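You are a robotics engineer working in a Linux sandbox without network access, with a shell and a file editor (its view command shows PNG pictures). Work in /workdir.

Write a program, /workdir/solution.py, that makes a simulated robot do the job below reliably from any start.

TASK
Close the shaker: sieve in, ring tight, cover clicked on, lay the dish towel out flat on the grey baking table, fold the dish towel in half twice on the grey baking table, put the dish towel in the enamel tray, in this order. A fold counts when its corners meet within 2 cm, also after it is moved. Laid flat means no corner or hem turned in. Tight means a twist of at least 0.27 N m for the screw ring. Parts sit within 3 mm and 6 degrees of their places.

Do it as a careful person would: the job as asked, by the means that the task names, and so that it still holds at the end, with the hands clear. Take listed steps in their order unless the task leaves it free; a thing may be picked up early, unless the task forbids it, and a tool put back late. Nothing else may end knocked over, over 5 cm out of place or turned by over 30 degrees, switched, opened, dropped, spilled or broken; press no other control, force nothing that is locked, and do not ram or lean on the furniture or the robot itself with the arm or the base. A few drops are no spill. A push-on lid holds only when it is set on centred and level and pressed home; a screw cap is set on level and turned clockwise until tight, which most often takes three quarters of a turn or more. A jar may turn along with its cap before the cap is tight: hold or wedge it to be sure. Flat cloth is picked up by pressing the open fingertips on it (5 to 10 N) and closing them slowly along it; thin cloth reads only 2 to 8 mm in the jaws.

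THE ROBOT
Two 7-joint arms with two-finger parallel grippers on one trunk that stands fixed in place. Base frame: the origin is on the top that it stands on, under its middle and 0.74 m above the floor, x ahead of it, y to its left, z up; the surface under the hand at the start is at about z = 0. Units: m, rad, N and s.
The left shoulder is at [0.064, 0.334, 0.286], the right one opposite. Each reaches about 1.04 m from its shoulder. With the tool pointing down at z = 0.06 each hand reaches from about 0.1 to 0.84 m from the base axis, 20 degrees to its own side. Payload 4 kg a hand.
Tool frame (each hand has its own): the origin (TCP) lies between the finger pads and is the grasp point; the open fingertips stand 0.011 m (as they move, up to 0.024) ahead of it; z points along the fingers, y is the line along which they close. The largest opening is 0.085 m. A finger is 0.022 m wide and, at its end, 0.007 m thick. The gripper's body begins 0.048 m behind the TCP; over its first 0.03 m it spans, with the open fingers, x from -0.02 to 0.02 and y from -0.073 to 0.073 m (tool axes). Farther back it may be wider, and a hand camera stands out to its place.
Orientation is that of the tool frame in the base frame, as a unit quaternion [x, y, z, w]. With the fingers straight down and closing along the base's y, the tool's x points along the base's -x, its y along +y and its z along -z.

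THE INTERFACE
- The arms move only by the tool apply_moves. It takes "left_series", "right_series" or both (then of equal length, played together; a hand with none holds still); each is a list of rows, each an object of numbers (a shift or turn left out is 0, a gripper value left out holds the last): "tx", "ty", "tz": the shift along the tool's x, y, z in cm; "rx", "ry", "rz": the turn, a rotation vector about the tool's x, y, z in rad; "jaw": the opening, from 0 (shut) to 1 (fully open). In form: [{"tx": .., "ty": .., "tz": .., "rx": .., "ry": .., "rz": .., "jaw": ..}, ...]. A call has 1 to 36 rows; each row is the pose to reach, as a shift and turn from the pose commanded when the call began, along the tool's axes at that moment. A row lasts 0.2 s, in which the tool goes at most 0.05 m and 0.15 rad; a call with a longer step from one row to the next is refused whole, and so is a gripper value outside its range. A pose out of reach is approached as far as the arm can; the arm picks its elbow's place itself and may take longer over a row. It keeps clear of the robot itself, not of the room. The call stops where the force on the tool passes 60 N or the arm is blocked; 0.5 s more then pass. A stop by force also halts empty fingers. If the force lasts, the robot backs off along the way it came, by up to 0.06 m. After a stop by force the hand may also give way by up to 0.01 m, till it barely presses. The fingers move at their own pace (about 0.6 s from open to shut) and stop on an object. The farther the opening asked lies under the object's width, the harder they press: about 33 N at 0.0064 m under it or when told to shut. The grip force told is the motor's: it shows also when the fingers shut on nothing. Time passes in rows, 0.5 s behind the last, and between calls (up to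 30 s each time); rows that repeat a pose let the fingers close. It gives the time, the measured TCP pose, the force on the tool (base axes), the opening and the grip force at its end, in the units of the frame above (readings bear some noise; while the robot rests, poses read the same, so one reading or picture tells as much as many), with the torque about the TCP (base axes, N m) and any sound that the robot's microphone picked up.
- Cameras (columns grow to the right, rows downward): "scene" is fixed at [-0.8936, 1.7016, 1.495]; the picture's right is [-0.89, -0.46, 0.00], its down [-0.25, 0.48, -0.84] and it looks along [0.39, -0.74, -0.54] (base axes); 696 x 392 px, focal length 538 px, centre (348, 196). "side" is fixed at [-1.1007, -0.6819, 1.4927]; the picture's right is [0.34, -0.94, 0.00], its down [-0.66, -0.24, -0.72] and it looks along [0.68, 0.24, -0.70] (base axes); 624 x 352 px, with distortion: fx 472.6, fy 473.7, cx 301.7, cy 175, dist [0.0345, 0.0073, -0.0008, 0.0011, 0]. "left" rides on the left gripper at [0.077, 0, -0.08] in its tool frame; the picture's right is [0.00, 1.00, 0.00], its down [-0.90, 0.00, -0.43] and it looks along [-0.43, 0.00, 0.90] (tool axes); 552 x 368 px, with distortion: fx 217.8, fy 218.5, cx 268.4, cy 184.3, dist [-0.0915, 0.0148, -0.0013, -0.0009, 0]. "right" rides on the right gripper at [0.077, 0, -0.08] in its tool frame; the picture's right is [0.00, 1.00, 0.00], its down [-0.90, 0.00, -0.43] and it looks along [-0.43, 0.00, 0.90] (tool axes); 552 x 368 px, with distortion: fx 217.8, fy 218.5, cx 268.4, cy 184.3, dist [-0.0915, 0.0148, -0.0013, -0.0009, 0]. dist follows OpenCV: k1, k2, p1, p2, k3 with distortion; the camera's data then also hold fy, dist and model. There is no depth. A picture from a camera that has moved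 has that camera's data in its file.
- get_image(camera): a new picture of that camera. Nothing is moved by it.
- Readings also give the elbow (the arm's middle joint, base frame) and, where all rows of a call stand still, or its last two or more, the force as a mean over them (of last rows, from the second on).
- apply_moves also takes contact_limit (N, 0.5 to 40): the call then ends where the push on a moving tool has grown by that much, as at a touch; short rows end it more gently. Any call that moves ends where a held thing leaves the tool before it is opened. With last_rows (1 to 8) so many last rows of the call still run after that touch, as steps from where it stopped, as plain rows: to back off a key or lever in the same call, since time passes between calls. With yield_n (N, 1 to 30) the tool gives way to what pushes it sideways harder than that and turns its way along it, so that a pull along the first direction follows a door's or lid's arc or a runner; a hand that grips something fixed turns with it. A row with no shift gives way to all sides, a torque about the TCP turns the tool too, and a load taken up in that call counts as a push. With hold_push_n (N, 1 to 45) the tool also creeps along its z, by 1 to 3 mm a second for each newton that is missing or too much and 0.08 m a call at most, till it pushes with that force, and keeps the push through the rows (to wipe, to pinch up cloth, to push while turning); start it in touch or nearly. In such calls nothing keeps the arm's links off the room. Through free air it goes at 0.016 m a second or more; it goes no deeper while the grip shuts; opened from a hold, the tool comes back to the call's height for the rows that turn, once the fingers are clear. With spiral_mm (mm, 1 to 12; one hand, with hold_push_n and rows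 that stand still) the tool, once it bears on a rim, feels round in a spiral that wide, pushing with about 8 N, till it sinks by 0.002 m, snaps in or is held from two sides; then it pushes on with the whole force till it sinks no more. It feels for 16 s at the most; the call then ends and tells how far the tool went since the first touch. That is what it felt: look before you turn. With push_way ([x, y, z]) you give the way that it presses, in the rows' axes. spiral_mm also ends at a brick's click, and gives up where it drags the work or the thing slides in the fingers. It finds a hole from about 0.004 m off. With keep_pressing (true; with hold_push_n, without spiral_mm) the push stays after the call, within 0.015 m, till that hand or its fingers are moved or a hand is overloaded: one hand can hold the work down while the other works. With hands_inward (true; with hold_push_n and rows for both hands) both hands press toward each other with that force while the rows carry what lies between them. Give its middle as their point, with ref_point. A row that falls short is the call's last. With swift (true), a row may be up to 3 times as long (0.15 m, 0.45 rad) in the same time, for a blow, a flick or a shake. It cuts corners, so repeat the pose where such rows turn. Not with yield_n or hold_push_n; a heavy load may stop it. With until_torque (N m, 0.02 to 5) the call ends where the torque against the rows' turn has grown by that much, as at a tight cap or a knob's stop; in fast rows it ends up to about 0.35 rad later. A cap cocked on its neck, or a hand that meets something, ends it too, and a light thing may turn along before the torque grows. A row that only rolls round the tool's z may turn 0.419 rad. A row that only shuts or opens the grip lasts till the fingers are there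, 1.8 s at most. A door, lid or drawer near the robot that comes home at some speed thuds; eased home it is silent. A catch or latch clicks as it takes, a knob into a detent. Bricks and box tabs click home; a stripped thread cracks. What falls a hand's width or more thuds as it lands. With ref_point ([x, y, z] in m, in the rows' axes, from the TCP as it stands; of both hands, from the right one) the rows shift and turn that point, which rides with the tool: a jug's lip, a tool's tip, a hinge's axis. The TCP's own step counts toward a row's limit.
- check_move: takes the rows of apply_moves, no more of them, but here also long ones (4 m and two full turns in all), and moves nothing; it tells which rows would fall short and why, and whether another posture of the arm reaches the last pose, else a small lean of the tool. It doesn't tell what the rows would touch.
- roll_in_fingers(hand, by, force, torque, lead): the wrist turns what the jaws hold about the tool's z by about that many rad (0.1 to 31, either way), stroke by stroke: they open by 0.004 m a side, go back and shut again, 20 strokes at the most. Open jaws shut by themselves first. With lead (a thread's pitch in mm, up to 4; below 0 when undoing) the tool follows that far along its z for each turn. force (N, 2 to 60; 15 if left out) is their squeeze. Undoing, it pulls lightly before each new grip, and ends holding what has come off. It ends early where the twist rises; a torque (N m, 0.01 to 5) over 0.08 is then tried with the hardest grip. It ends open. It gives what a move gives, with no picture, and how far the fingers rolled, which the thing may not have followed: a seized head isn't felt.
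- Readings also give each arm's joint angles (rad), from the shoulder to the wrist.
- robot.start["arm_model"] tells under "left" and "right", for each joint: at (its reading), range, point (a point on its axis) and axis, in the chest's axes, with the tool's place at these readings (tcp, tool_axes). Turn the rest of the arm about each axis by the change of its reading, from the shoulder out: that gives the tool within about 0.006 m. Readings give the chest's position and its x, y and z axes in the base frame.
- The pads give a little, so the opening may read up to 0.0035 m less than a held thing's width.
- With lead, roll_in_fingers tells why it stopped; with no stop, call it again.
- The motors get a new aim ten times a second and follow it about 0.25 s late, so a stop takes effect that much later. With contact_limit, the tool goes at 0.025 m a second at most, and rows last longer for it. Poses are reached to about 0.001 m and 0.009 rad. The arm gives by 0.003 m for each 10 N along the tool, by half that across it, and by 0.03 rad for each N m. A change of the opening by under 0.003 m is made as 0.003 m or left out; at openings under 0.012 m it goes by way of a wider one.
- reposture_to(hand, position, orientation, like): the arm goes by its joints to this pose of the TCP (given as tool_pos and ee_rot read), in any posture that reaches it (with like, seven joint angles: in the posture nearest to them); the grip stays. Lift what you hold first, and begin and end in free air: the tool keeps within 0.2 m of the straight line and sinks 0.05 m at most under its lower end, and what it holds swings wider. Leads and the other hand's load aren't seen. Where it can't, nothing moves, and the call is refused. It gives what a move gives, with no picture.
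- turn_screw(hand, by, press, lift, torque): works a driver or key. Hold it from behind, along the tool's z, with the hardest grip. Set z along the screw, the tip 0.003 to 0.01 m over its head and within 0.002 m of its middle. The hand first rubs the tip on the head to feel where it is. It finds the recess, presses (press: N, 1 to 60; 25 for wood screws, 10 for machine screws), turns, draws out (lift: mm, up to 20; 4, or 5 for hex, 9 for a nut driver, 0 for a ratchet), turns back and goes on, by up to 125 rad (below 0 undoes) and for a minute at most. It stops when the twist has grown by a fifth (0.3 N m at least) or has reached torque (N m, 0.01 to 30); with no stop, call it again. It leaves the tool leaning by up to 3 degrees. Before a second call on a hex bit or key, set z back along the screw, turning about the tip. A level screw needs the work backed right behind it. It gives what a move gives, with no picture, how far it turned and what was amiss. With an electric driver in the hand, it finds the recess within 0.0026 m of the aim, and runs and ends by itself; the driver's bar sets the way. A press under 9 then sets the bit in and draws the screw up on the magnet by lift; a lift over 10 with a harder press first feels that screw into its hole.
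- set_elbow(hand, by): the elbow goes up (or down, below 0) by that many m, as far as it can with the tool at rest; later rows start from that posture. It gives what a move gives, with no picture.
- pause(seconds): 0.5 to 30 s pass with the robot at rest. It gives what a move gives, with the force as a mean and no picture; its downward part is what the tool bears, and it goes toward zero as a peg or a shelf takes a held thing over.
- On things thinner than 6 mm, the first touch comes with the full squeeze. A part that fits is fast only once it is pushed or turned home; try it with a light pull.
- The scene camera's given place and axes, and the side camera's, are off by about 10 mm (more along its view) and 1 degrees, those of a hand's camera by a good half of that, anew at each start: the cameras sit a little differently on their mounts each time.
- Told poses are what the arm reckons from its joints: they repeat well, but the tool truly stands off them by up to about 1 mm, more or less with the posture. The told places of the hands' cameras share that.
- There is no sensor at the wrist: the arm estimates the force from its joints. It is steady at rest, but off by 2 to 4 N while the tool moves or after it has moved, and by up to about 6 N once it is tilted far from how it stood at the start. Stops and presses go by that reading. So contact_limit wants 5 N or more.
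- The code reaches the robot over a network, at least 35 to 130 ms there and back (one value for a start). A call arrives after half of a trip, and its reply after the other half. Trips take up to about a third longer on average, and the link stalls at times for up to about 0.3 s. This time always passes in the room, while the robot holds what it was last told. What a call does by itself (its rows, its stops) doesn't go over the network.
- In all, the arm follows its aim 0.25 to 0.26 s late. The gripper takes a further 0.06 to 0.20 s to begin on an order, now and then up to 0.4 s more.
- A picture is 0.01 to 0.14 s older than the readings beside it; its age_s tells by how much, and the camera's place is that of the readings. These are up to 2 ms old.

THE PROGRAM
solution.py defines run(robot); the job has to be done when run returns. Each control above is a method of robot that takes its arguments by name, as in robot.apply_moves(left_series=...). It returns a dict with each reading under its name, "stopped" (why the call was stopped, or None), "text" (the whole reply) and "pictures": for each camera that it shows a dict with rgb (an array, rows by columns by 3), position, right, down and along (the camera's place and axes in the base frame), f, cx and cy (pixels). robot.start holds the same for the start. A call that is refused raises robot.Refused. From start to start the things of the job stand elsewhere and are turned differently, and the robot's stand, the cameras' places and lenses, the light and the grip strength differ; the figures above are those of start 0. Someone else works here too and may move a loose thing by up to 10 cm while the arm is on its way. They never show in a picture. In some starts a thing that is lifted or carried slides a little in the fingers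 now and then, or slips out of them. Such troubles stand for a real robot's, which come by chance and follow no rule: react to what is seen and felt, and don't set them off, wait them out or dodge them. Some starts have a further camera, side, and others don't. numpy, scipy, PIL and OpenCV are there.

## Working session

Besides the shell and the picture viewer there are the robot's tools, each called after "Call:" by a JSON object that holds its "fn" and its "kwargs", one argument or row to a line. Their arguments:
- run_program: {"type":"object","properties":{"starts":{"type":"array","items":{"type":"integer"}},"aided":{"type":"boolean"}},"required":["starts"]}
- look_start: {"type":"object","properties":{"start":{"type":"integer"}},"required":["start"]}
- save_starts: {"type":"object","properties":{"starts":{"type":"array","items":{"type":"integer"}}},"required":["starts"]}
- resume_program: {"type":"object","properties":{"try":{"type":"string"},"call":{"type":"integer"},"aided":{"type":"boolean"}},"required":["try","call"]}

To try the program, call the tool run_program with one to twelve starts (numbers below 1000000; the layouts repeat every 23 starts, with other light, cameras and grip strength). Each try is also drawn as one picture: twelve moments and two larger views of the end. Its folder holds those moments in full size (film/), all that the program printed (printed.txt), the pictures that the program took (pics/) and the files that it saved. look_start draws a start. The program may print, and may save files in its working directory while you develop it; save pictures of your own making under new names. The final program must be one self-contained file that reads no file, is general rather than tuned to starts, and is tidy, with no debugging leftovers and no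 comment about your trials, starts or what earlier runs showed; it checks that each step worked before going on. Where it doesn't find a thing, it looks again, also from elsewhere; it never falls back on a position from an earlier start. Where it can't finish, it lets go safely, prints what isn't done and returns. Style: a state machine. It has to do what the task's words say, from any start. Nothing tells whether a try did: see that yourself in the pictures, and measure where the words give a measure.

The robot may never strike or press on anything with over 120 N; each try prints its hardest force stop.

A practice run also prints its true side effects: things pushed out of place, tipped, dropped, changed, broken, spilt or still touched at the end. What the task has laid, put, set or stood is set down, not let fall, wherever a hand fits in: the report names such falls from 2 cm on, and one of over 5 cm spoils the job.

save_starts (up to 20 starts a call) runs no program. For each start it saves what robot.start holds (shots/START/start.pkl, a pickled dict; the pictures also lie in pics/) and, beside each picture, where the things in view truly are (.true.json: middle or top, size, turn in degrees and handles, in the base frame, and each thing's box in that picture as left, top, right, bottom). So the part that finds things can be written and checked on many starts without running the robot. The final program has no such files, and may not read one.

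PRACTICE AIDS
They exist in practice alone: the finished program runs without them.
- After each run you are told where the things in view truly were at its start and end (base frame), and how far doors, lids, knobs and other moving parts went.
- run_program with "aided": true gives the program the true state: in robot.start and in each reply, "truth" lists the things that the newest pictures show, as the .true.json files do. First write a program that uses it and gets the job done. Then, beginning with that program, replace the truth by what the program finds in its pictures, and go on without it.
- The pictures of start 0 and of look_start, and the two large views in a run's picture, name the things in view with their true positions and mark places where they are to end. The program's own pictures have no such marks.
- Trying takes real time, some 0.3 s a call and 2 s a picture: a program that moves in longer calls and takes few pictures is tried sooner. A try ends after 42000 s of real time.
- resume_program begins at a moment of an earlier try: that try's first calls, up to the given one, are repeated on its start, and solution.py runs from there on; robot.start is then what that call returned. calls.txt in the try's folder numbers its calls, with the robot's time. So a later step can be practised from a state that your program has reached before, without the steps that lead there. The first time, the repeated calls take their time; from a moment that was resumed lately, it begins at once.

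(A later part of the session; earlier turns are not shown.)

```bash
cd /workdir; cat src/f_towel.py
```

```text
# ---------------------------------------------------------------- handling the towel

EMPTY = 0.0006                  # jaws that read less hold nothing
THINNEST = 0.0013               # jaws that read less have only nipped the hem
BLUNTEST = 0.0095               # a corner that lacks more of a right angle is turned in
TALLEST = 0.009                 # a corner that stands up higher is bent back


def touching(point, axes, width, clearance, out):
    """Where the TCP stands when the pads are just over a point near an edge of the cloth; `out` leads off the cloth.

    A pitched hand touches with one corner of each pad, which has to be on the cloth as well as the pad's middle.
    """
    raised = axes[:, 0] * np.clip(0.11 * axes[2, 0], -0.011, 0.011)
    share = np.clip(0.5 - 0.7 * unit(raised) @ out, 0, 1)
    return point + Z * clearance - axes[:, 2] * tip_ahead(width) + raised * (share, share, 1)


def holding(point, axes, width=None):
    """The pose in which the shut fingertips are at a point."""
    return to(point - axes[:, 2] * tip_ahead(0), axes, width)


def leaning(way, angle):
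    """The turn that leans a hand's wrist toward a level direction."""
    return turned(np.cross(Z, way) * angle)


def trailing(depth, run):
    """Steps (along, up) that lay hanging cloth down such that its hem is drawn along from the first touch."""
    lying = np.array([length for length in (1e-4, 0.012, 0.03, 0.06, 0.1, 0.15, 0.2) if length < 0.7 * depth])
    pull, hanging = 0.4 * lying, depth - lying
    drawn = (run - depth) * 0.8 * np.minimum(0.3 + lying / 0.02, 1)
    return [*zip(drawn + lying + pull * np.arcsinh(hanging / pull), np.hypot(hanging, pull) - pull), (run, 0.013)]


def outward(corners):
    """The ways in which the corners of a polygon point."""
    sides = unit(np.roll(corners, -1, axis=0) - corners)
    return unit(np.roll(sides, 1, axis=0) - sides)


def inward_ways(corners, index):
    """The ways from a rectangle's corner along its short side and along its long one."""
    sides = corners[[index - 1, (index + 1) % 4]] - corners[index]
    return unit(sides[np.argsort(norm(sides))])


def off_wall(position):
    """The nearest place in which a hand can turn freely."""
    return np.minimum(position, (0.6, 1, 1))


def off_shoulder(hand, point):
    """The turn that leans a hand far enough from its shoulder to reach down to a point close by it."""
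    away = (point - SHOULDER[hand]) * [1, 1, 0]
    return leaning(unit(away), np.clip((0.29 - norm(away)) / 0.3, 0, 0.5))


def yaw_of(axes):
    return heading(axes[:, 1]) - PI / 2


def wrist_roll(hand, position, yaw):
    """About how far the last joint of a hand that points down is from the middle of its range."""
    return wrapped(yaw - PI - heading(position - SHOULDER[hand]))


def pinch_axes(hand, point, way, turn=0.0):
    """A hand's axes for a pinch that closes along `way` as nearly as reach allows and can then make that turn."""
    offset, pitch = np.mgrid[-1.5:1.51:0.05, -0.6:0.61:0.025].reshape(2, -1)
    easy = heading(point - SHOULDER[hand]) + PI + 0.4 * SIDE[hand] - turn / 2
    yaw = easy + wrapped(heading(way) + PI / 2 + offset - easy, PI)
    wrist = norm((point - SHOULDER[hand])[:2] + 0.31 * (np.sin(pitch) * [np.cos(yaw), np.sin(yaw)]).T)
    centres, radii = hand_spheres(-Z * tip_ahead(0), np.eye(3), 0.04)
    wallward = -np.c_[np.cos(yaw) * np.cos(pitch), np.sin(yaw), np.cos(yaw) * np.sin(pitch)]
    body = point[0] + (wallward @ centres.T + radii - 0.07 * centres[:, 2])[:, -10:].max(axis=1)
    trouble = np.abs(wrist - np.clip(wrist, 0.275, 0.7)) + np.maximum(body + 0.016 - WALL_X, 0)
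    best = np.argmin(offset ** 2 + pitch ** 2 + 100 * trouble)
    return down(yaw[best], pitch[best])


def corner_keys(spots):
    """Given a point and the way out at a corner for each hand: key poses by the fingertips' inset and height."""
    axes = {h: pinch_axes(h, *spots[h]) for h in spots}

    def key(inset, height, lean=0.0, width=None):
        tilted = {h: leaning(out, lean) @ axes[h] for h, (_, out) in spots.items()}
        return {h: to(touching(point - out * inset, tilted[h], 0, height, out), tilted[h], width)
                for h, (point, out) in spots.items()}

    return key


class Towel:
    """What all work on the towel shares: looking at it, pinching it up and letting it go."""

    MIDDLE = vec(0.48, 0, 0)    # of the free part of the table in front of both arms
    SURVEY = {h: to((0.49, 0.18 * SIDE[h], 0.28), inward(h, 0), OPEN) for h in HANDS}
    ASIDE = {h: to((0.47, 0.45 * SIDE[h], 0.25), inward(h, 0.6), OPEN) for h in HANDS}

    def __init__(self, arms, eyes, board, red_things):
        self.arms, self.eyes, self.board = arms, eyes, board
        self.red_things = red_things    # outlines of what must not be taken for the towel

    def take_posture(self):
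        self.arms.go({h: to(at_height(self.arms.place(h), 0.28), width=OPEN) for h in HANDS})
        for hand in sorted(HANDS, key=lambda h: SIDE[h] * self.arms.place(h)[1]):   # the one more in the way goes first
            self.arms.reposture(hand, *self.SURVEY[hand][:2])

    def approach(self, key):
        """Move empty hands through free air; each wrist turns away from the wall, and the way that it can go."""
        arms, keys = self.arms, [{}, {}, {}]
        for hand, (goal, axes, width) in key.items():
            start, now = arms.place(hand), arms.axes(hand)
            turn = (wrist_roll(hand, goal, yaw_of(axes)) - wrist_roll(hand, start, yaw_of(now))
                    + heading(goal - SHOULDER[hand]) - heading(start - SHOULDER[hand]))
            if start[0] > 0.6:
                keys[0][hand] = to(off_wall(start))
            if abs(turn) > 2.8:
                keys[1][hand] = to(off_wall(at_height((start + goal) / 2, max(start[2], goal[2]))),
                                   down(yaw_of(now) + turn / 2), width)
            keys[2][hand] = to(off_wall(goal), axes, width)
        for part in keys + [key] * any(goal[0] > 0.6 for goal, _, _ in key.values()):
            if part:
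                arms.leave(part)

    def outline(self, *hands, centre=MIDDLE, reach=(0.25, 0.38), height=0.002):
        outline = Outline(Plan([self.eyes.look(h) for h in hands], centre, reach, self.red_things, height))
        draw(self.arms, outline)  # DEV
        return outline

    def survey(self, height=0.002):
        """Look down on the working area with both cameras; a flipped wrist or a drifted elbow is set right."""
        with contextlib.suppress(Failed):
            self.approach(self.SURVEY)
        for hand, (position, axes, _) in self.SURVEY.items():
            joints = self.arms.reading[hand + '_joint angles']
            if joints[5] < 0 or abs(joints[2]) > 1.1 or norm(self.arms.place(hand) - position) > 0.01:
                self.arms.reposture(hand, position, axes)
        return self.outline(*HANDS, height=height)

    def find(self):
        """Points of the towel, wherever it lies."""
        stations = [('right', (0.36, -0.22, 0.24), down(1.1 * PI)), *[(h, *self.SURVEY[h][:2]) for h in HANDS],
                    ('right', (0.42, -0.6, 0.28), down(0.8 * PI, 0.1)), ('left', (0.38, 0.3, 0.28), down(PI))]
        for hand, position, axes in stations:
            points = red_patch(self.eyes.look_from(hand, vec(*position), axes), self.red_things)
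            if points is not None:
                return points
        raise Failed('the towel was not found')

    def clear(self, tip):
        """Whether the fingers have room round a tip."""
        return (self.board.beyond(tip.place)[0] > 0.04 and tip.place[0] < WALL_X - 0.03
                and all(norm((tip.place - top)[:2]) > radius + 0.075 for top, radius in self.arms.posts))

    def tip(self, hand):
        """Where a shut hand's fingertips are."""
        return self.arms.place(hand) + self.arms.axes(hand)[:, 2] * tip_ahead(0)

    def holds(self, hand):
        return EMPTY < self.arms.width(hand) < 0.02

    def check_hold(self, *hands):
        for hand in hands:
            if not self.holds(hand):
                raise Failed(f'the {hand} hand does not hold the towel')

    def pinch(self, spots, width, push=7, clearance=0.004, step=0.0, anchored=False):
        """Pinch the cloth up from the table; spots gives a point, the hand's axes and the way out for each hand.

        Where the outer finger stands beside the cloth, the hand tilts so that it is lower by `step`.
        If anchored, the inner finger stays where it is, and so does the cloth behind it.
        """
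        arms, widths = self.arms, [width] * 3 + list(np.arange(width - 0.01, 0.012, -0.01)) + [0]

        def tilted(hand, opening):
            _, axes, out = spots[hand]
            return leaning(out, math.asin(step / (max(opening, 0.016) + 0.004))) @ axes

        def pose(hand, opening):
            shift = (tilted(hand, width) - tilted(hand, opening))[:, 2] * 0.02 - anchored * spots[hand][2] * (width - opening) / 2
            return goals[hand] + shift, tilted(hand, opening), opening

        goals = {h: touching(spots[h][0], tilted(h, width), width, clearance, spots[h][2]) for h in spots}
        self.approach({h: to(goals[h] + Z * 0.06, tilted(h, width), width) for h in spots})
        arms.leave({h: to(goals[h]) for h in spots})
        rows = {h + '_series': arms.series(h, [pose(h, w) for w in widths]) for h in spots}
        arms.call('apply_moves', **rows, hold_push_n=push)
        snap(self.eyes, 'shut', list(spots))  # DEV

    def release(self, *hands, width=0.04):
        """Open these hands where they are and lift them off the cloth."""
        self.arms.leave({**{h: to(width=width) for h in hands}, 'rows': 2})
        self.arms.leave({h: to(self.arms.place(h) + Z * 0.06) for h in hands})

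    def check_layers(self, thinnest, thickest):
        """Let go again unless the jaws' openings show the right number of layers; thinnest is given for each hand."""
        for hand, least in thinnest.items():
            width = self.arms.width(hand)
            if not least < width < thickest:
                self.release(*thinnest, width=0.05)
                raise Failed(f'the {hand} fingers did not get the right layers ({1000 * width:.1f} mm)')

    def bend_back(self, spots, thickest, width=0.055):
        """Grip standing tips over these spots and bend them the other way by peeling them back; tells whether there were any.

        A tip that reads thicker than is given for its hand is gripped double. It would be creased anew, and is let go.
        """
        arms, key = self.arms, corner_keys(spots)
        arms.leave(key(0, 0.003, width=width))
        arms.leave({**key(0, 0.003, width=0), 'rows': 3})
        held = [h for h in spots if self.holds(h) and arms.width(h) < thickest[h]]
        say('BEND', {h: arms.width(h) for h in spots})  # DEV
        if held:
            key = corner_keys({h: spots[h] for h in held})
            with contextlib.suppress(Parted):
                arms.go(key(0.005, 0.02), key(0.04, 0.04, 0.15), key(0.075, 0.02, 0.3), key(0.08, 0.005, 0.3), {'rows': 2},
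                        key(0.05, 0.035), key(0.004, 0.014), step=0.02)
        self.release(*spots, width=0.035)
        return bool(held)

    def let_go(self):
        """Lay down in the working area what the hands still hold, and open them."""
        arms, held = self.arms, [h for h in HANDS if self.holds(h)]
        arms.leave({h: to(at_height(arms.place(h), max(arms.place(h)[2], 0.09)), None, 0 if h in held else 0.04) for h in HANDS})
        if len(held) == 1:
            self.approach({OTHER[held[0]]: self.ASIDE[OTHER[held[0]]]})
            arms.travel(held[0], vec(0.47, 0.28 * SIDE[held[0]], 0.12), inward(held[0], 0))
        if held:
            shift = X * (0.47 - np.mean([arms.place(h)[0] for h in held]))
            arms.leave({h: to(at_height(arms.place(h) + shift, 0.09)) for h in held})
            arms.leave({h: to(at_height(arms.place(h), 0.04)) for h in held})
            self.release(*held)


class Spreading(Towel):
    """Untangles the towel and lays it out flat, with its long sides across in front of the robot."""

    NEAR, FAR = 0.265, 0.69     # between which the towel is laid
    FARTHEST = 0.664            # at which a hand gets between its hem and the wall
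    last_held = ()              # where the fingers let it go; the same grip again would keep the same pleats

    def pinch_tips(self, tips, turns, inset=0.012, width=0.046):
        """Pinch up tips of the towel, such that the hands can make these turns afterwards."""
        points = {h: tip.place - tip.out * inset for h, tip in tips.items()}
        self.pinch({h: (points[h], pinch_axes(h, points[h], tip.out, turns[h]), tip.out) for h, tip in tips.items()},
                   width, step=0.0012)
        self.arms.leave({h: to(self.arms.place(h) + Z * 0.025) for h in tips})

    def take(self, hand, tip):
        """Grip the towel at a tip, or farther in if the hand stays empty."""
        for inset, width in ((0.011, 0.042), (0.022, 0.07)):
            self.pinch_tips({hand: tip}, {hand: 0}, inset, width)
            if THINNEST < self.arms.width(hand) < 0.012:
                return
            self.release(hand)
        raise Failed('the towel could not be pinched up')

    def take_first(self):
        """Grip the towel by the tip that sticks out farthest; tells with which hand."""
        points = self.find()
        centre = np.median(points, axis=0)
        hand = 'left' if centre[1] > 0.05 else 'right'
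        end = points[np.argmax(norm(points - centre) - 2 * np.maximum(0.2 - points[:, 0], 0))]
        axes = pinch_axes(hand, end, np.cross(Z, end - SHOULDER[hand]))
        self.approach({hand: holding(at_height(end, 0.13), axes, OPEN), OTHER[hand]: self.ASIDE[OTHER[hand]]})
        outline = self.outline(hand, centre=end, reach=(0.2, 0.2))
        tips = [tip for tip in outline.tips() if norm(tip.place - end) < 0.07 and self.clear(tip)]
        if not tips:
            raise Failed('the towel shows no tip')
        tip = max(tips, key=lambda tip: norm(tip.place - centre) - 0.1 * tip.angle)
        say('first', hand, end, tip.place, tip.out, tip.angle)  # DEV
        self.take(hand, tip)
        return hand

    def drag(self, hand):
        """Let the towel hang from one hand and draw it out across the table; gives its outline."""
        arms, other = self.arms, OTHER[hand]

        def pose(y, z, pitch):
            return {hand: to((0.47, SIDE[hand] * y, z), inward(hand, pitch), 0)}

        self.approach({other: self.ASIDE[other]})
        arms.go({hand: to(off_wall(at_height(arms.place(hand), 0.15)), width=0)})
        self.approach(pose(0.1, 0.27, 0.2))
        arms.go(pose(0.05, 0.48, 1.1), pose(-0.2, 0.61, 1.42), pose(-0.28, 0.61, 1.42), soft=3)
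        snap(self.eyes, 'hang', [other])  # DEV
        arms.go(pose(-0.17, 0.55, 1.35), pose(0.1, 0.29, 1.0), {**pose(0.34, 0.06, 0.6), other: self.SURVEY[other]},
                pose(0.4, 0.04, 0.6), soft=3)
< truncated lines 294-337 >
....4 * z, 0.35 + 1.1 * z)))
            return {h: holding(vec(x, SIDE[h] * (half + aside), z), lean @ leaning(Y * SIDE[h], 0.5) @ upright[h], width)
                    for h in HANDS}

        arms.go({h: to(off_wall(at_height(arms.place(h), 0.1))) for h in HANDS}, both(0.2, 0.28), both(0.08, 0.37), both(0, 0.37), soft=3)
        self.check_hold(*HANDS)
        arms.go(both(0, 0.37, widest - half), step=0.003, contact_limit=6)
        half = (self.tip('left') - self.tip('right'))[1] / 2 - 0.003
        snap(self.eyes, 'taut', ['left'])  # DEV
        run = depth + 0.04
        arms.go(both(0, depth + 0.015), *[both(*step) for step in trailing(depth, run)], soft=3)
        self.check_hold(*HANDS)
        self.last_held = [self.tip(h) for h in HANDS]
        snap(self.eyes, 'laid')  # DEV
        arms.go({**both(run, 0.016, 0, 0.03), 'rows': 2})
        arms.leave(both(run, 0.07, 0.02, None))

    def in_place(self, corners):
        """Whether the towel lies such that both hands can work on it."""
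        return (unit(corners[1] - corners[0])[1] > 0.97 and abs(corners[:, 1].mean()) < 0.06
                and self.NEAR < corners[:, 0].min() and corners[:, 0].max() < 0.695)

    def slide(self, spots, shifts):
        """Press on the towel by two corners with shut fingers, and slide each over the table."""
        arms, key = self.arms, corner_keys(spots)
        self.approach(key(0.05, 0.05, width=0))
        arms.leave(key(0.05, 0.003))
        rows = {h + '_series': arms.series(h, [to(place + shifts[h] * share, axes) for share in np.clip(np.arange(-3, 8) / 5, 0, 1)])
                for h, (place, axes, _) in key(0.05, 0.003).items()}
        arms.call('apply_moves', **rows, hold_push_n=14)
        arms.leave({h: to(arms.place(h) + Z * 0.05) for h in HANDS})

    def draw_nearer(self, corners):
        outs, shift = outward(corners), unit(corners[2] - corners[1]) * (corners[:, 0].max() - self.FARTHEST + 0.018)
        self.slide({'left': (corners[2], outs[2]), 'right': (corners[3], outs[3])}, {h: shift + Y * SIDE[h] * 0.002 for h in HANDS})

    def square_up(self, corners):
        """Take the skew out of the weave by drawing the ends of the shorter diagonal apart."""
        left, right = corners[[1, 3] if skew(corners) > 0 else [2, 0]]
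        out, pull = unit(left - right), 0.0032 + 0.36 * abs(skew(corners))
        self.slide({'left': (left, out), 'right': (right, -out)}, {'left': out * pull, 'right': -out * pull})

    def size_up(self, spots):
        """Look at corners from over the towel and from straight above: a tip that stands up shifts between the views."""
        key, sights = corner_keys(spots), {h: [] for h in spots}
        for move, inset in ((self.approach, 0.125), (self.arms.leave, 0.008)):
            move(key(inset, 0.04, width=0.06))
            for hand, (corner, out) in spots.items():
                view = self.eyes.look(hand)
                ahead, aside = cloth_near(view, corner, out, self.red_things)
                reach, blunt = ahead.max(), apex(ahead, aside)[0] - ahead.max()
                sights[hand].append((reach, blunt, (corner + out * reach - view.place) @ out / view.place[2]))
        found = {}
        for hand, (corner, out) in spots.items():
            (reach, own_reach), (_, blunt), slants = np.transpose(sights[hand])
            height = (reach - own_reach) / (slants[0] - slants[1])
            found[hand] = Corner(corner + out * own_reach, height, blunt, max(blunt, -own_reach - 0.004))
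            say('CORNER', hand, mm(corner[:2]), 'reach', mm([reach, own_reach]), 'lack', round(blunt * 1000, 1), 'height', mm(height), 'true', nearest_corner(self.arms, corner, out))  # DEV
        return found

    def wipe(self, hand, spot, missing):
        """Wipe a corner outward, which opens it if it lies turned over on top, and press it down."""
        key, start = corner_keys({hand: spot}), 0.045 + 2 * min(missing, 0.06)
        say('WIPE', hand)  # DEV
        self.approach(key(start, 0.05, width=0))
        for step in (key(start, 0.0045), {**key(0.008, 0.004), 'rows': 6}, {**key(0.008, -0.001), 'rows': 2}, key(0.008, 0.05)):
            self.arms.leave(step)

    def smooth(self, spots, missing, most):
        """Work on two corners, one for each hand, while they stand too tall or lack more than `most`, and get better."""
        seen, flaw, wiped = {}, dict.fromkeys(spots, 1.0), set()
        to_wipe = {h: missing[h] for h in spots if missing[h] > 0.025}
        while spots:
            for hand, lack in to_wipe.items():
                self.wipe(hand, spots[hand], lack)
                wiped.add(hand)
            seen.update(self.size_up(spots))
            flawed = {h: seen[h] for h in spots if seen[h].lack > most or seen[h].height > TALLEST}
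            before, flaw = flaw, {h: c.lack + c.height for h, c in flawed.items()}
            to_bend = {h: c for h, c in flawed.items()
                       if c.lack < 0.03 and (c.blunt > most or c.height > 0.005) and flaw[h] < before[h] - 0.003}
            to_wipe = {h: c.lack for h, c in flawed.items()
                       if h not in {*to_bend, *wiped} and c.lack > most and (c.blunt < most or c.height > 0.004)}
            if to_bend:
                slight = {h: c.blunt < BLUNTEST for h, c in to_bend.items()}
                self.bend_back({h: (c.tip - spots[h][1] * np.clip(c.height, 0.004, 0.005 if slight[h] else 0.02), spots[h][1])
                                for h, c in to_bend.items()}, {h: 0.00155 if slight[h] else 0.00175 for h in to_bend})
            spots = {h: spots[h] for h in {**to_bend, **to_wipe}}
        return seen


class Folding(Towel):
    """Folds the towel by carrying one edge over onto the opposite one, and draws it into the tray."""

    DEPTH = 0.035               # how much of the cloth's edge the jaws take in
    INSET = 0.037               # how far from a corner they take it
    AT_FAR_HEM = down(-PI / 2)
    OVER_TRAY = [to(position, down(yaw * PI), OPEN)
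                 for position, yaw in (((0.2, -0.63, 0.31), 0.8), ((0.36, -0.6, 0.33), 1), ((0.2, -0.74, 0.3), 0.6))]
    pale = None                 # whether the hems that end up on top show a pale stripe

    def scoop(self, edges, layers):
        """Turn up edges of the cloth between the jaws; edges gives a point, the hand's axes and the way out for each hand."""
        width = self.DEPTH + 0.013
        spots = {h: (point + out * (width / 2 - self.DEPTH), axes, out) for h, (point, axes, out) in edges.items()}
        self.pinch(spots, width, 9, 0.003 + 0.0012 * layers, step=0.001 * layers - 0.0004, anchored=True)
        self.arms.leave({h: holding(at_height(self.tip(h) - out * 0.003, 0.018), axes, 0) for h, (_, axes, out) in edges.items()})
        snap(self.eyes, 'lifted', list(edges))  # DEV
        self.check_layers(dict.fromkeys(edges, EMPTY), 0.011 + 0.002 * layers)

    def sight(self, hand, corner, out):
        """How far a corner under this hand lies from where it was thought to be."""
        try:
            return apex(*cloth_near(self.eyes.look(hand), corner, out, self.red_things)) @ [out, np.cross(Z, out)]
        except Failed:
            return np.zeros(3)

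    def fold(self, edge, goal, leading, grips, draw, layers, allowance):
        """Carry an edge over onto another; each is given by its corners for the left hand and the right one.

        The hands first draw the towel back. Over the goal they aim anew, along the edge by the leading hand's corner.
        At last the rear fingers stroke the edge out. Gives the left hand's corner and the way that it points.
        """
        arms, lines, index = self.arms, [unit(left - right) for left, right in (edge, goal)], HANDS.index(leading)
        way, yaws = unit((goal - edge).sum(axis=0)), [wrapped(heading(line), PI / 2) for line in lines]
        self.scoop({h: (corner - lines[0] * SIDE[h] * self.INSET, turned(Z * yaws[0]) @ grip, -way)
                    for h, corner, grip in zip(HANDS, edge, grips)}, layers)
        spans, goal = vec(*[(self.tip(h) - edge[index]) @ lines[0] for h in HANDS])[:, None], goal - way * draw
        starts, ends = edge[index] + spans * lines[0] + way * (self.DEPTH - draw), goal[index] + spans * lines[1] - way * self.DEPTH
        radius, outs = norm(ends - starts).mean() / 2, [unit(way + lines[1] * SIDE[h]) for h in HANDS]

        def both(share, z, lean, ahead=0.0, width=0):
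            turn = leaning(way, lean) @ turned(Z * np.interp(share, (0, 1), yaws))
            return {h: holding(at_height(start + (end - start) * share + way * ahead, z), turn @ grip, width)
                    for h, start, end, grip in zip(HANDS, starts, ends, grips)}

        if draw > 0:
            arms.go(both(0, 0.016, 0), step=0.012)
        arc = (0.15, 0.44), (0.35, 0.74), (0.55, 0.81), (0.775, 0.66), (0.89, 0.38)
        arms.go(*[both(u, rise * radius, 0) for u, rise in arc], both(1, 0.035, 0.1, -0.02), soft=3)
        found = np.array([self.sight(*corner) for corner in zip(HANDS, goal, outs)])
        shifts = (found @ way)[:, None] * way + found[index] @ lines[1] * lines[1]
        say('SHIFT', mm(found), 'corners', mm(goal + shifts))  # DEV
        gaps(arms, 'hover')  # DEV
        ends += shifts + allowance
        arms.go(both(1, 0.01 + 0.002 * layers, 0.15), step=0.015)
        self.check_hold(*HANDS)
        snap(self.eyes, 'landed', ['left'])  # DEV
        arms.leave({**both(1, 0.02, 0.15, 0.008, 0.04), 'rows': 3})
        snap(self.eyes, 'open', ['left'])  # DEV
        arms.leave(both(1, 0.022, 0, 0.03, None), both(1, 0.08, 0, 0.03, None), step=0.02)
        snap(self.eyes, 'stroked', ['left'])  # DEV
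        return goal[0] + shifts[0], outs[0]

    def dress(self, corner, out, height):
        """Feel for a corner that stands up higher than this, and bend it back."""
        spots = {'left': (corner - out * 0.015 + Z * height, out)}
        self.approach({'right': self.SURVEY['right'], **corner_keys(spots)(0, 0.05, width=0.055)})
        self.bend_back(spots, {'left': 0.0019})
        snap(self.eyes, 'dressed', ['left'])  # DEV

    def crease(self, outline, corners):
        """Raise a ridge where the lower layer is to be gripped later; lying flat, it would slide off under the upper one."""
        self.pale = outline.pale_hems(corners)
        across, along = inward_ways(corners, 1)
        self.scoop({'left': (corners[1] + along * self.INSET, turned(Z * heading(-across)) @ self.AT_FAR_HEM, -across)}, 1)
        self.release('left')

    def first_fold(self, corners):
        """The right hem goes onto the left one. Of the corners, the near one may be left standing up."""
        draw = corners[1, 1] - 0.205                    # the right hand reaches no farther to the left
        grips = down(PI), down(PI, np.interp(corners[:, 0].max(), (0.53, 0.665), (0, 0.45)))
        self.dress(*self.fold(corners[[3, 0]], corners[[2, 1]], 'right', grips, max(draw, 0), 1, Y * 0.004), 0.009)

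    def second_fold(self, corners):
        """The far hems go onto the near ones; the four corners end up at the near left."""
        near, far = (pair[np.argsort(-pair[:, 1])] for pair in corners[np.argsort(corners[:, 0])].reshape(2, 2, 3))
        self.dress(*self.fold(far, near, 'left', [self.AT_FAR_HEM] * 2, 0, 2, vec(0.004, 0.005, 0)), 0.012)

    def corner_gap(self, hand, corners, index):
        """How far apart the towel's own corners lie at this corner of the twice folded towel, as seen from close above."""
        corner, out, ways = corners[index], outward(corners)[index], inward_ways(corners, index)
        axes = off_shoulder(hand, corner - out * 0.077) @ down(heading(out) + PI)
        before = to(self.arms.place(hand), self.arms.axes(hand))
        self.approach({hand: to(corner + Z * 0.144 - axes @ (0.077, 0, -0.08), axes, OPEN)})
        view = self.eyes.look(hand)
        self.approach({hand: before})
        tips = np.array([top_corner(view, corner + (ways.sum(axis=0) + Z) * 0.008, ways, self.pale),
                         *outer_corners(view, corner + Z * 0.004, out, self.red_things)])[:, :2]
        say('STAGGER', hand, mm(norm(tips[:, None] - tips).max()), mm(tips), mm(corner), np.round(ways, 3).tolist())  # DEV
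        return norm(tips[:, None] - tips).max()

    def find_tray(self):
        views = []
        for station in self.OVER_TRAY:
            self.approach({**self.SURVEY, 'right': station})
            views.append(self.eyes.look('right'))
            try:
                return Tray(views)
            except Failed:
                pass
        raise Failed('the tray was not found')

    @staticmethod
    def tow_path(tip, ahead, tray):
        """The way for the towing fingers, from a curve for the point 0.2 m behind them that the towel turns about."""
        trail = tray.axes @ turned(Z * np.interp(heading(tray.axes[:, 0]), (-0.2, 0), (0.75, 0.63)))[:, 0]
        ends = at_height(tip - ahead * 0.225, 0), tray.centre - tray.axes @ (0.089, 0.056, 0) + trail * 0.2
        curve, shares = CubicHermiteSpline((0, 1), ends, (ahead * 0.62, trail * -0.62)), np.linspace(0.08, 1, 14)
        return curve(shares) + 0.2 * unit(curve(shares, 1)), unit(curve(shares, 1))

    def put_away(self, corners, tray):
        """Grip all layers at the corner where the creases meet, and tow the towel over the table into the tray."""
        arms, index = self.arms, np.argmax(corners @ (1, -1, 0))
        tip, out = corners[index], outward(corners)[index]
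        axes = pinch_axes('right', tip, out, -1.5)
        self.pinch({'right': (tip - out * 0.0255, axes, out)}, 0.065, 8, 0.008, step=0.0048)
        self.check_layers({'right': THINNEST}, 0.018)
        keys = [holding(at_height(tip - out * 0.01, 0.021), axes, 0)]
        ahead = unit(tip - corners[index - 2])
        points, ways = self.tow_path(tip, ahead, tray)
        for point, way in zip(points, ways):
            height = min(np.interp(tray.beyond(point), (0.03, 0.16), (0.09, 0.022)), 0.04 + 0.7 * norm(point - points[-1]))
            spin = turned(Z * (heading(way) - heading(ahead)))
            keys.append(holding(at_height(point, height), off_shoulder('right', point) @ spin @ axes))
        arms.move('right', *keys, to(keys[-1][0] - Z * 0.024), soft=3)
        self.check_hold('right')
        snap(self.eyes, 'towed', ['right'])  # DEV
        self.release('right', width=0.03)

    def see_in_tray(self, tray):
        """The towel's outline in the tray, and whether all of it lies inside the rim."""
        self.approach({'right': self.OVER_TRAY[0]})
        view = self.eyes.look('right')
        with contextlib.suppress(Failed):
            tray = Tray([view])
        over_rim, lying = (Outline(Plan([view], tray.centre, (0.26, 0.26), height=height)) for height in (Tray.RIM, 0.012))
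        draw(self.arms, lying)  # DEV
        say('INSIDE', tray.beyond(over_rim.points).max())  # DEV
        return lying, tray.beyond(over_rim.points).max() < 0.012
```

```bash
cd /workdir; sed -n 290,340p src/f_towel.py; cat src/z_main.py
```

```text
        arms.go(pose(0.05, 0.48, 1.1), pose(-0.2, 0.61, 1.42), pose(-0.28, 0.61, 1.42), soft=3)
        snap(self.eyes, 'hang', [other])  # DEV
        arms.go(pose(-0.17, 0.55, 1.35), pose(0.1, 0.29, 1.0), {**pose(0.34, 0.06, 0.6), other: self.SURVEY[other]},
                pose(0.4, 0.04, 0.6), soft=3)
        self.check_hold(hand)
        return self.outline(other)

    def untangle(self, tips=()):
        """Hand over hand until two opposite corners are held, then lay the towel out by them."""
        arms, tip = self.arms, min(tips, key=lambda tip: tip.angle, default=None)
        if tip is None:
            hand = self.take_first()
        else:
            hand = 'left' if tip.place[1] > 0 else 'right'
            self.approach({OTHER[hand]: self.ASIDE[OTHER[hand]]})
            self.take(hand, tip)
        for least in (0.55, 0.44, 0.44, 0):
            tips, other = self.drag(hand).tips(), OTHER[hand]
            if not tips:
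                raise Failed("the towel's tail is not in view")
            tail = max(tips, key=lambda tip: norm(tip.place - arms.place(hand)))
            length = norm((tail.place - arms.place(hand))[:2])
            say('tail', tail.place, tail.angle, 'length', length)  # DEV
            self.take(other, tail)
            if length > least:
                return self.lay_out({h: inward(h, 0) for h in HANDS}, 1, 0.28, 0.28)
            self.release(hand)
            hand = other

    def spread(self, ends, centre):
        """Lift the towel by the ends of a long hem and lay it out with the other side up."""
        tips = dict(zip(HANDS, sorted(ends, key=lambda end: -end.place[1])))
        way = np.sign(np.cross(centre - tips['right'].place, tips['left'].place - tips['right'].place)[2])
        turns = {h: wrapped(heading(vec(-way, -SIDE[h])) - heading(tips[h].out)) for h in HANDS}
        say('spread', way, turns)  # DEV
        self.pinch_tips(tips, turns)
        self.check_layers(dict.fromkeys(HANDS, THINNEST), 0.005)
        yaws = {h: yaw_of(self.arms.axes(h)) + turns[h] for h in HANDS}
        self.lay_out({h: down(yaws[h] + wrapped(-way * SIDE[h] * PI / 4 - yaws[h], PI)) for h in HANDS}, way, 0.26, 0.32)

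    def lay_out(self, upright, way, widest, depth):
        """Let the towel hang between the hands, `depth` long, and lay it down along x, this way."""
        arms, start = self.arms, self.NEAR if way > 0 else self.FAR
        half = min(widest, norm((arms.place('left') - arms.place('right'))[:2]) / 2 - 0.01)

        def both(run, z, aside=0.0, width=0):
            x = start + way * run
            lean = leaning(-X, np.interp(x, (0.3, 0.6, 0.7), (-0.15, 0.2 + 0.4 * z, 0.35 + 1.1 * z)))
            return {h: holding(vec(x, SIDE[h] * (half + aside), z), lean @ leaning(Y * SIDE[h], 0.5) @ upright[h], width)
                    for h in HANDS}



# ---------------------------------------------------------------- the state machine

State = collections.namedtuple('State', 'action step visits on_failure')
TIME_LIMIT = 2200               # after so many seconds the towel is not laid out any more
TROUBLE = (Failed, ValueError, IndexError, cv2.error)   # the others come of a picture that lacks what was expected


class Job:
    """Each state does one thing and names the next. A failure leads, by way of free hands, to the state's fallback."""

    STEPS = ('sieve in', 'ring tight', 'cover clicked on', 'towel laid flat', 'first fold', 'second fold', 'towel in the tray')

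    def __init__(self, robot):
        self.arms = Arms(robot)
        self.eyes = Eyes(self.arms)
        self.shaker = Shaker(self.arms, self.eyes)
        self.spreading = self.folding = None
        self.outline = self.corners = self.hem = self.tray = None   # what was last seen
        self.flaws = None                                           # which corners could not be smoothed
        self.creased = False                                        # whether the flat towel is ready to be folded
        self.spreads = self.pulls = 0                               # since the towel was last folded
        self.visits = collections.Counter()
        self.states = {
            'look round': State(self.look_round, 0, 3, 'look round'),
            'sieve': State(self.sieve, 0, 7, 'sieve'),
            'ring': State(self.ring, 1, 7, 'ring'),
            'cover': State(self.cover, 2, 7, 'cover'),
            'turn to towel': State(self.turn_to_towel, 3, 3, 'turn to towel'),
            'untangle': State(self.untangle, 3, 20, 'inspect'),
            'inspect': State(self.inspect, 3, 120, 'untangle'),
            'spread': State(self.spread, 3, 32, 'inspect'),
            'inspect corners': State(self.inspect_corners, 3, 80, 'inspect'),
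            'smooth': State(self.smooth, 3, 32, 'inspect'),
            'draw nearer': State(self.draw_nearer, 3, 32, 'inspect'),
            'square up': State(self.square_up, 3, 32, 'inspect'),
            'crease': State(self.crease, 4, 16, 'inspect'),
            'first fold': State(self.first_fold, 4, 12, 'inspect half'),
            'inspect half': State(self.inspect_half, 4, 24, 'inspect'),
            'second fold': State(self.second_fold, 5, 16, 'inspect half'),
            'find tray': State(self.find_tray, 6, 16, 'find tray'),
            'inspect quarter': State(self.inspect_quarter, 5, 16, 'inspect'),
            'put away': State(self.put_away, 6, 10, 'find tray'),
            'inspect tray': State(self.inspect_tray, 6, 10, 'take out'),
            'take out': State(self.take_out, 3, 10, 'inspect'),
        }

    def run(self, name='look round'):
        while name != 'done':
            state = self.states[name]
            self.visits[name] += 1
            say('STATE', name, 'call', self.arms.calls, 't', self.arms.reading['time'])  # DEV
            if name in getattr(self, 'stop', ()) or self.arms.reading['time'] > getattr(self, 'until', 1e9) + 110 * (state.step > 3 and name != 'first fold'): return  # DEV
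            too_late = state.step <= self.STEPS.index('towel laid flat') and self.arms.reading['time'] > TIME_LIMIT
            if too_late or self.visits[name] > state.visits:
                return print('Not done:', ', '.join(self.STEPS[state.step:]))
            try:
                name = state.action()
            except TROUBLE as trouble:
                print(f"{name}, at {self.arms.reading['time']:.0f} s: {trouble}")
                say('FAILED', name, trouble)  # DEV
                self.free_hands()
                name = state.on_failure
        print('Done:', ', '.join(self.STEPS))

    def free_hands(self):
        for _ in range(3):
            try:
                return self.spreading.let_go() if self.spreading else self.shaker.recover()
            except Failed as trouble:
                print(f'letting go: {trouble}')
                say('FAILED letting go', trouble)  # DEV

    # -- the shaker

    def look_round(self):
        self.shaker.prepare()
        return 'sieve'

    def sieve(self):
        self.shaker.put_sieve_in()
        return 'ring'

    def ring(self):
        self.shaker.screw_ring_on()
        return 'cover'

    def cover(self):
        self.shaker.click_cover_on()
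        self.arms.posts.append((self.shaker.can + Z * (COVER.seat + COVER.height), RING.radius))
        ring = RING.solid(self.shaker.can + Z * RING.seat, Z)
        self.spreading, self.folding = (kind(self.arms, self.eyes, self.shaker.board, [ring]) for kind in (Spreading, Folding))
        return 'turn to towel'

    # -- laying the towel flat

    def turn_to_towel(self):
        self.spreading.take_posture()
        return 'untangle'

    def untangle(self):
        self.flaws, self.creased = None, False
        self.spreading.untangle(filter(self.spreading.clear, self.outline.tips()) if self.outline else ())
        return 'inspect'

    def inspect(self):
        self.outline = None
        self.outline = self.spreading.survey()
        self.corners = self.outline.rectangle(LONG, SHORT, 0.025, stretch=(0.06, 0.28))
        if self.corners is not None and self.spreading.in_place(self.corners):
            return 'inspect corners'
        self.hem = self.outline.long_hem(self.spreading.clear, self.spreading.last_held)
        return 'spread' if self.hem else 'untangle'

    def inspect_corners(self):
        """Corners are smoothed where they lie; spreading the towel anew turns up what is tucked under."""
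        if self.flaws is None:
            return 'smooth'
        if not self.flaws.any():
            if max(self.corners[1, 0], self.corners[:2, 0].mean()) > Spreading.FARTHEST:
                return 'draw nearer'
            if abs(skew(self.corners)) > 0.003 + 0.001 * self.pulls:
                return 'square up'
            if self.creased:
                return 'first fold'
            if self.outline.rectangle(LONG, SHORT, 0.017, stretch=(0.03, 0.16)) is not None:
                return 'crease'
        missing = self.outline.bluntness(self.corners)
        tips = [Tip(corner - out * gap, out, PI / 2) for corner, out, gap in zip(self.corners, outward(self.corners), missing)]
        lacks = missing + self.flaws
        self.hem = tips[:2] if lacks[:2].sum() < lacks[2:].sum() else tips[2:]
        return 'spread'

    def patience(self):
        """The longer the work takes, the more is let pass."""
        return 0.001 * max(0, self.spreads - 5)

    def spread(self):
        self.flaws, self.creased, self.spreads = None, False, self.spreads + 1
        self.spreading.spread(self.hem, self.outline.centre)
        return 'inspect'

    def smooth(self):
        spots, missing = list(zip(self.corners, outward(self.corners))), self.outline.bluntness(self.corners)
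        flaws, most = np.zeros(4, bool), BLUNTEST + self.patience()
        for hem in ({'left': 1, 'right': 0}, {'left': 2, 'right': 3}):
            seen = self.spreading.smooth(*({h: values[i] for h, i in hem.items()} for values in (spots, missing)), most)
            for hand, index in hem.items():
                flaws[index] = seen[hand].lack > most
        self.flaws = flaws
        return 'inspect'

    def draw_nearer(self):
        self.spreading.draw_nearer(self.corners)
        return 'inspect'

    def square_up(self):
        self.pulls += 1
        self.spreading.square_up(self.corners)
        return 'inspect'

    # -- folding it and putting it away

    def crease(self):
        self.creased, self.pulls = True, 2
        self.folding.crease(self.outline, self.outline.corners((0.012, 0.07)))
        return 'inspect'

    def first_fold(self):
        self.flaws, self.creased, self.spreads, self.pulls = None, False, 0, 0
        self.folding.first_fold(self.outline.corners((0.012, 0.07)))
        return 'inspect half'

    def see_packet(self, long, short, height):
        for _ in range(2):
            self.outline = self.folding.survey(height)
            self.corners = self.outline.rectangle(long, short, 0.019)
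            if self.corners is not None:
                return
        raise Failed('the corners do not meet')

    def inspect_half(self):
        self.see_packet(SHORT + 0.004, LONG / 2 - 0.01, 0.004)
        return 'second fold'

    def second_fold(self):
        self.folding.second_fold(self.outline.corners((0.012, 0.07)))
        return 'find tray'

    def find_tray(self):
        self.tray = self.folding.find_tray()
        return 'inspect quarter'

    def inspect_quarter(self):
        self.see_packet(LONG / 2, SHORT / 2, 0.008)
        gap = self.folding.corner_gap('left', self.corners, np.argmax(self.corners @ (-1, 1, 0)))
        if gap > 0.018:
            raise Failed(f'the corners lie {1000 * gap:.0f} mm apart')
        return 'put away'

    def put_away(self):
        self.folding.put_away(self.corners, self.tray)
        return 'inspect tray'

    def inspect_tray(self):
        self.outline, inside = self.folding.see_in_tray(self.tray)
        corners = self.outline.rectangle(LONG / 2, SHORT / 2, 0.028)
        if not inside or corners is None:
            raise Failed('the towel does not lie folded inside the tray')
        gap = self.folding.corner_gap('right', corners, np.argmax(corners @ self.tray.axes @ (1, 1, 0)))
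        if gap > 0.018:
            raise Failed(f'the corners lie {1000 * gap:.0f} mm apart')
        return 'done'

    def take_out(self):
        self.spreading.untangle([Tip(self.outline.centre + Z * 0.005, X, 0)])
        return 'inspect'


def run(robot):
    Job(robot).run()
```

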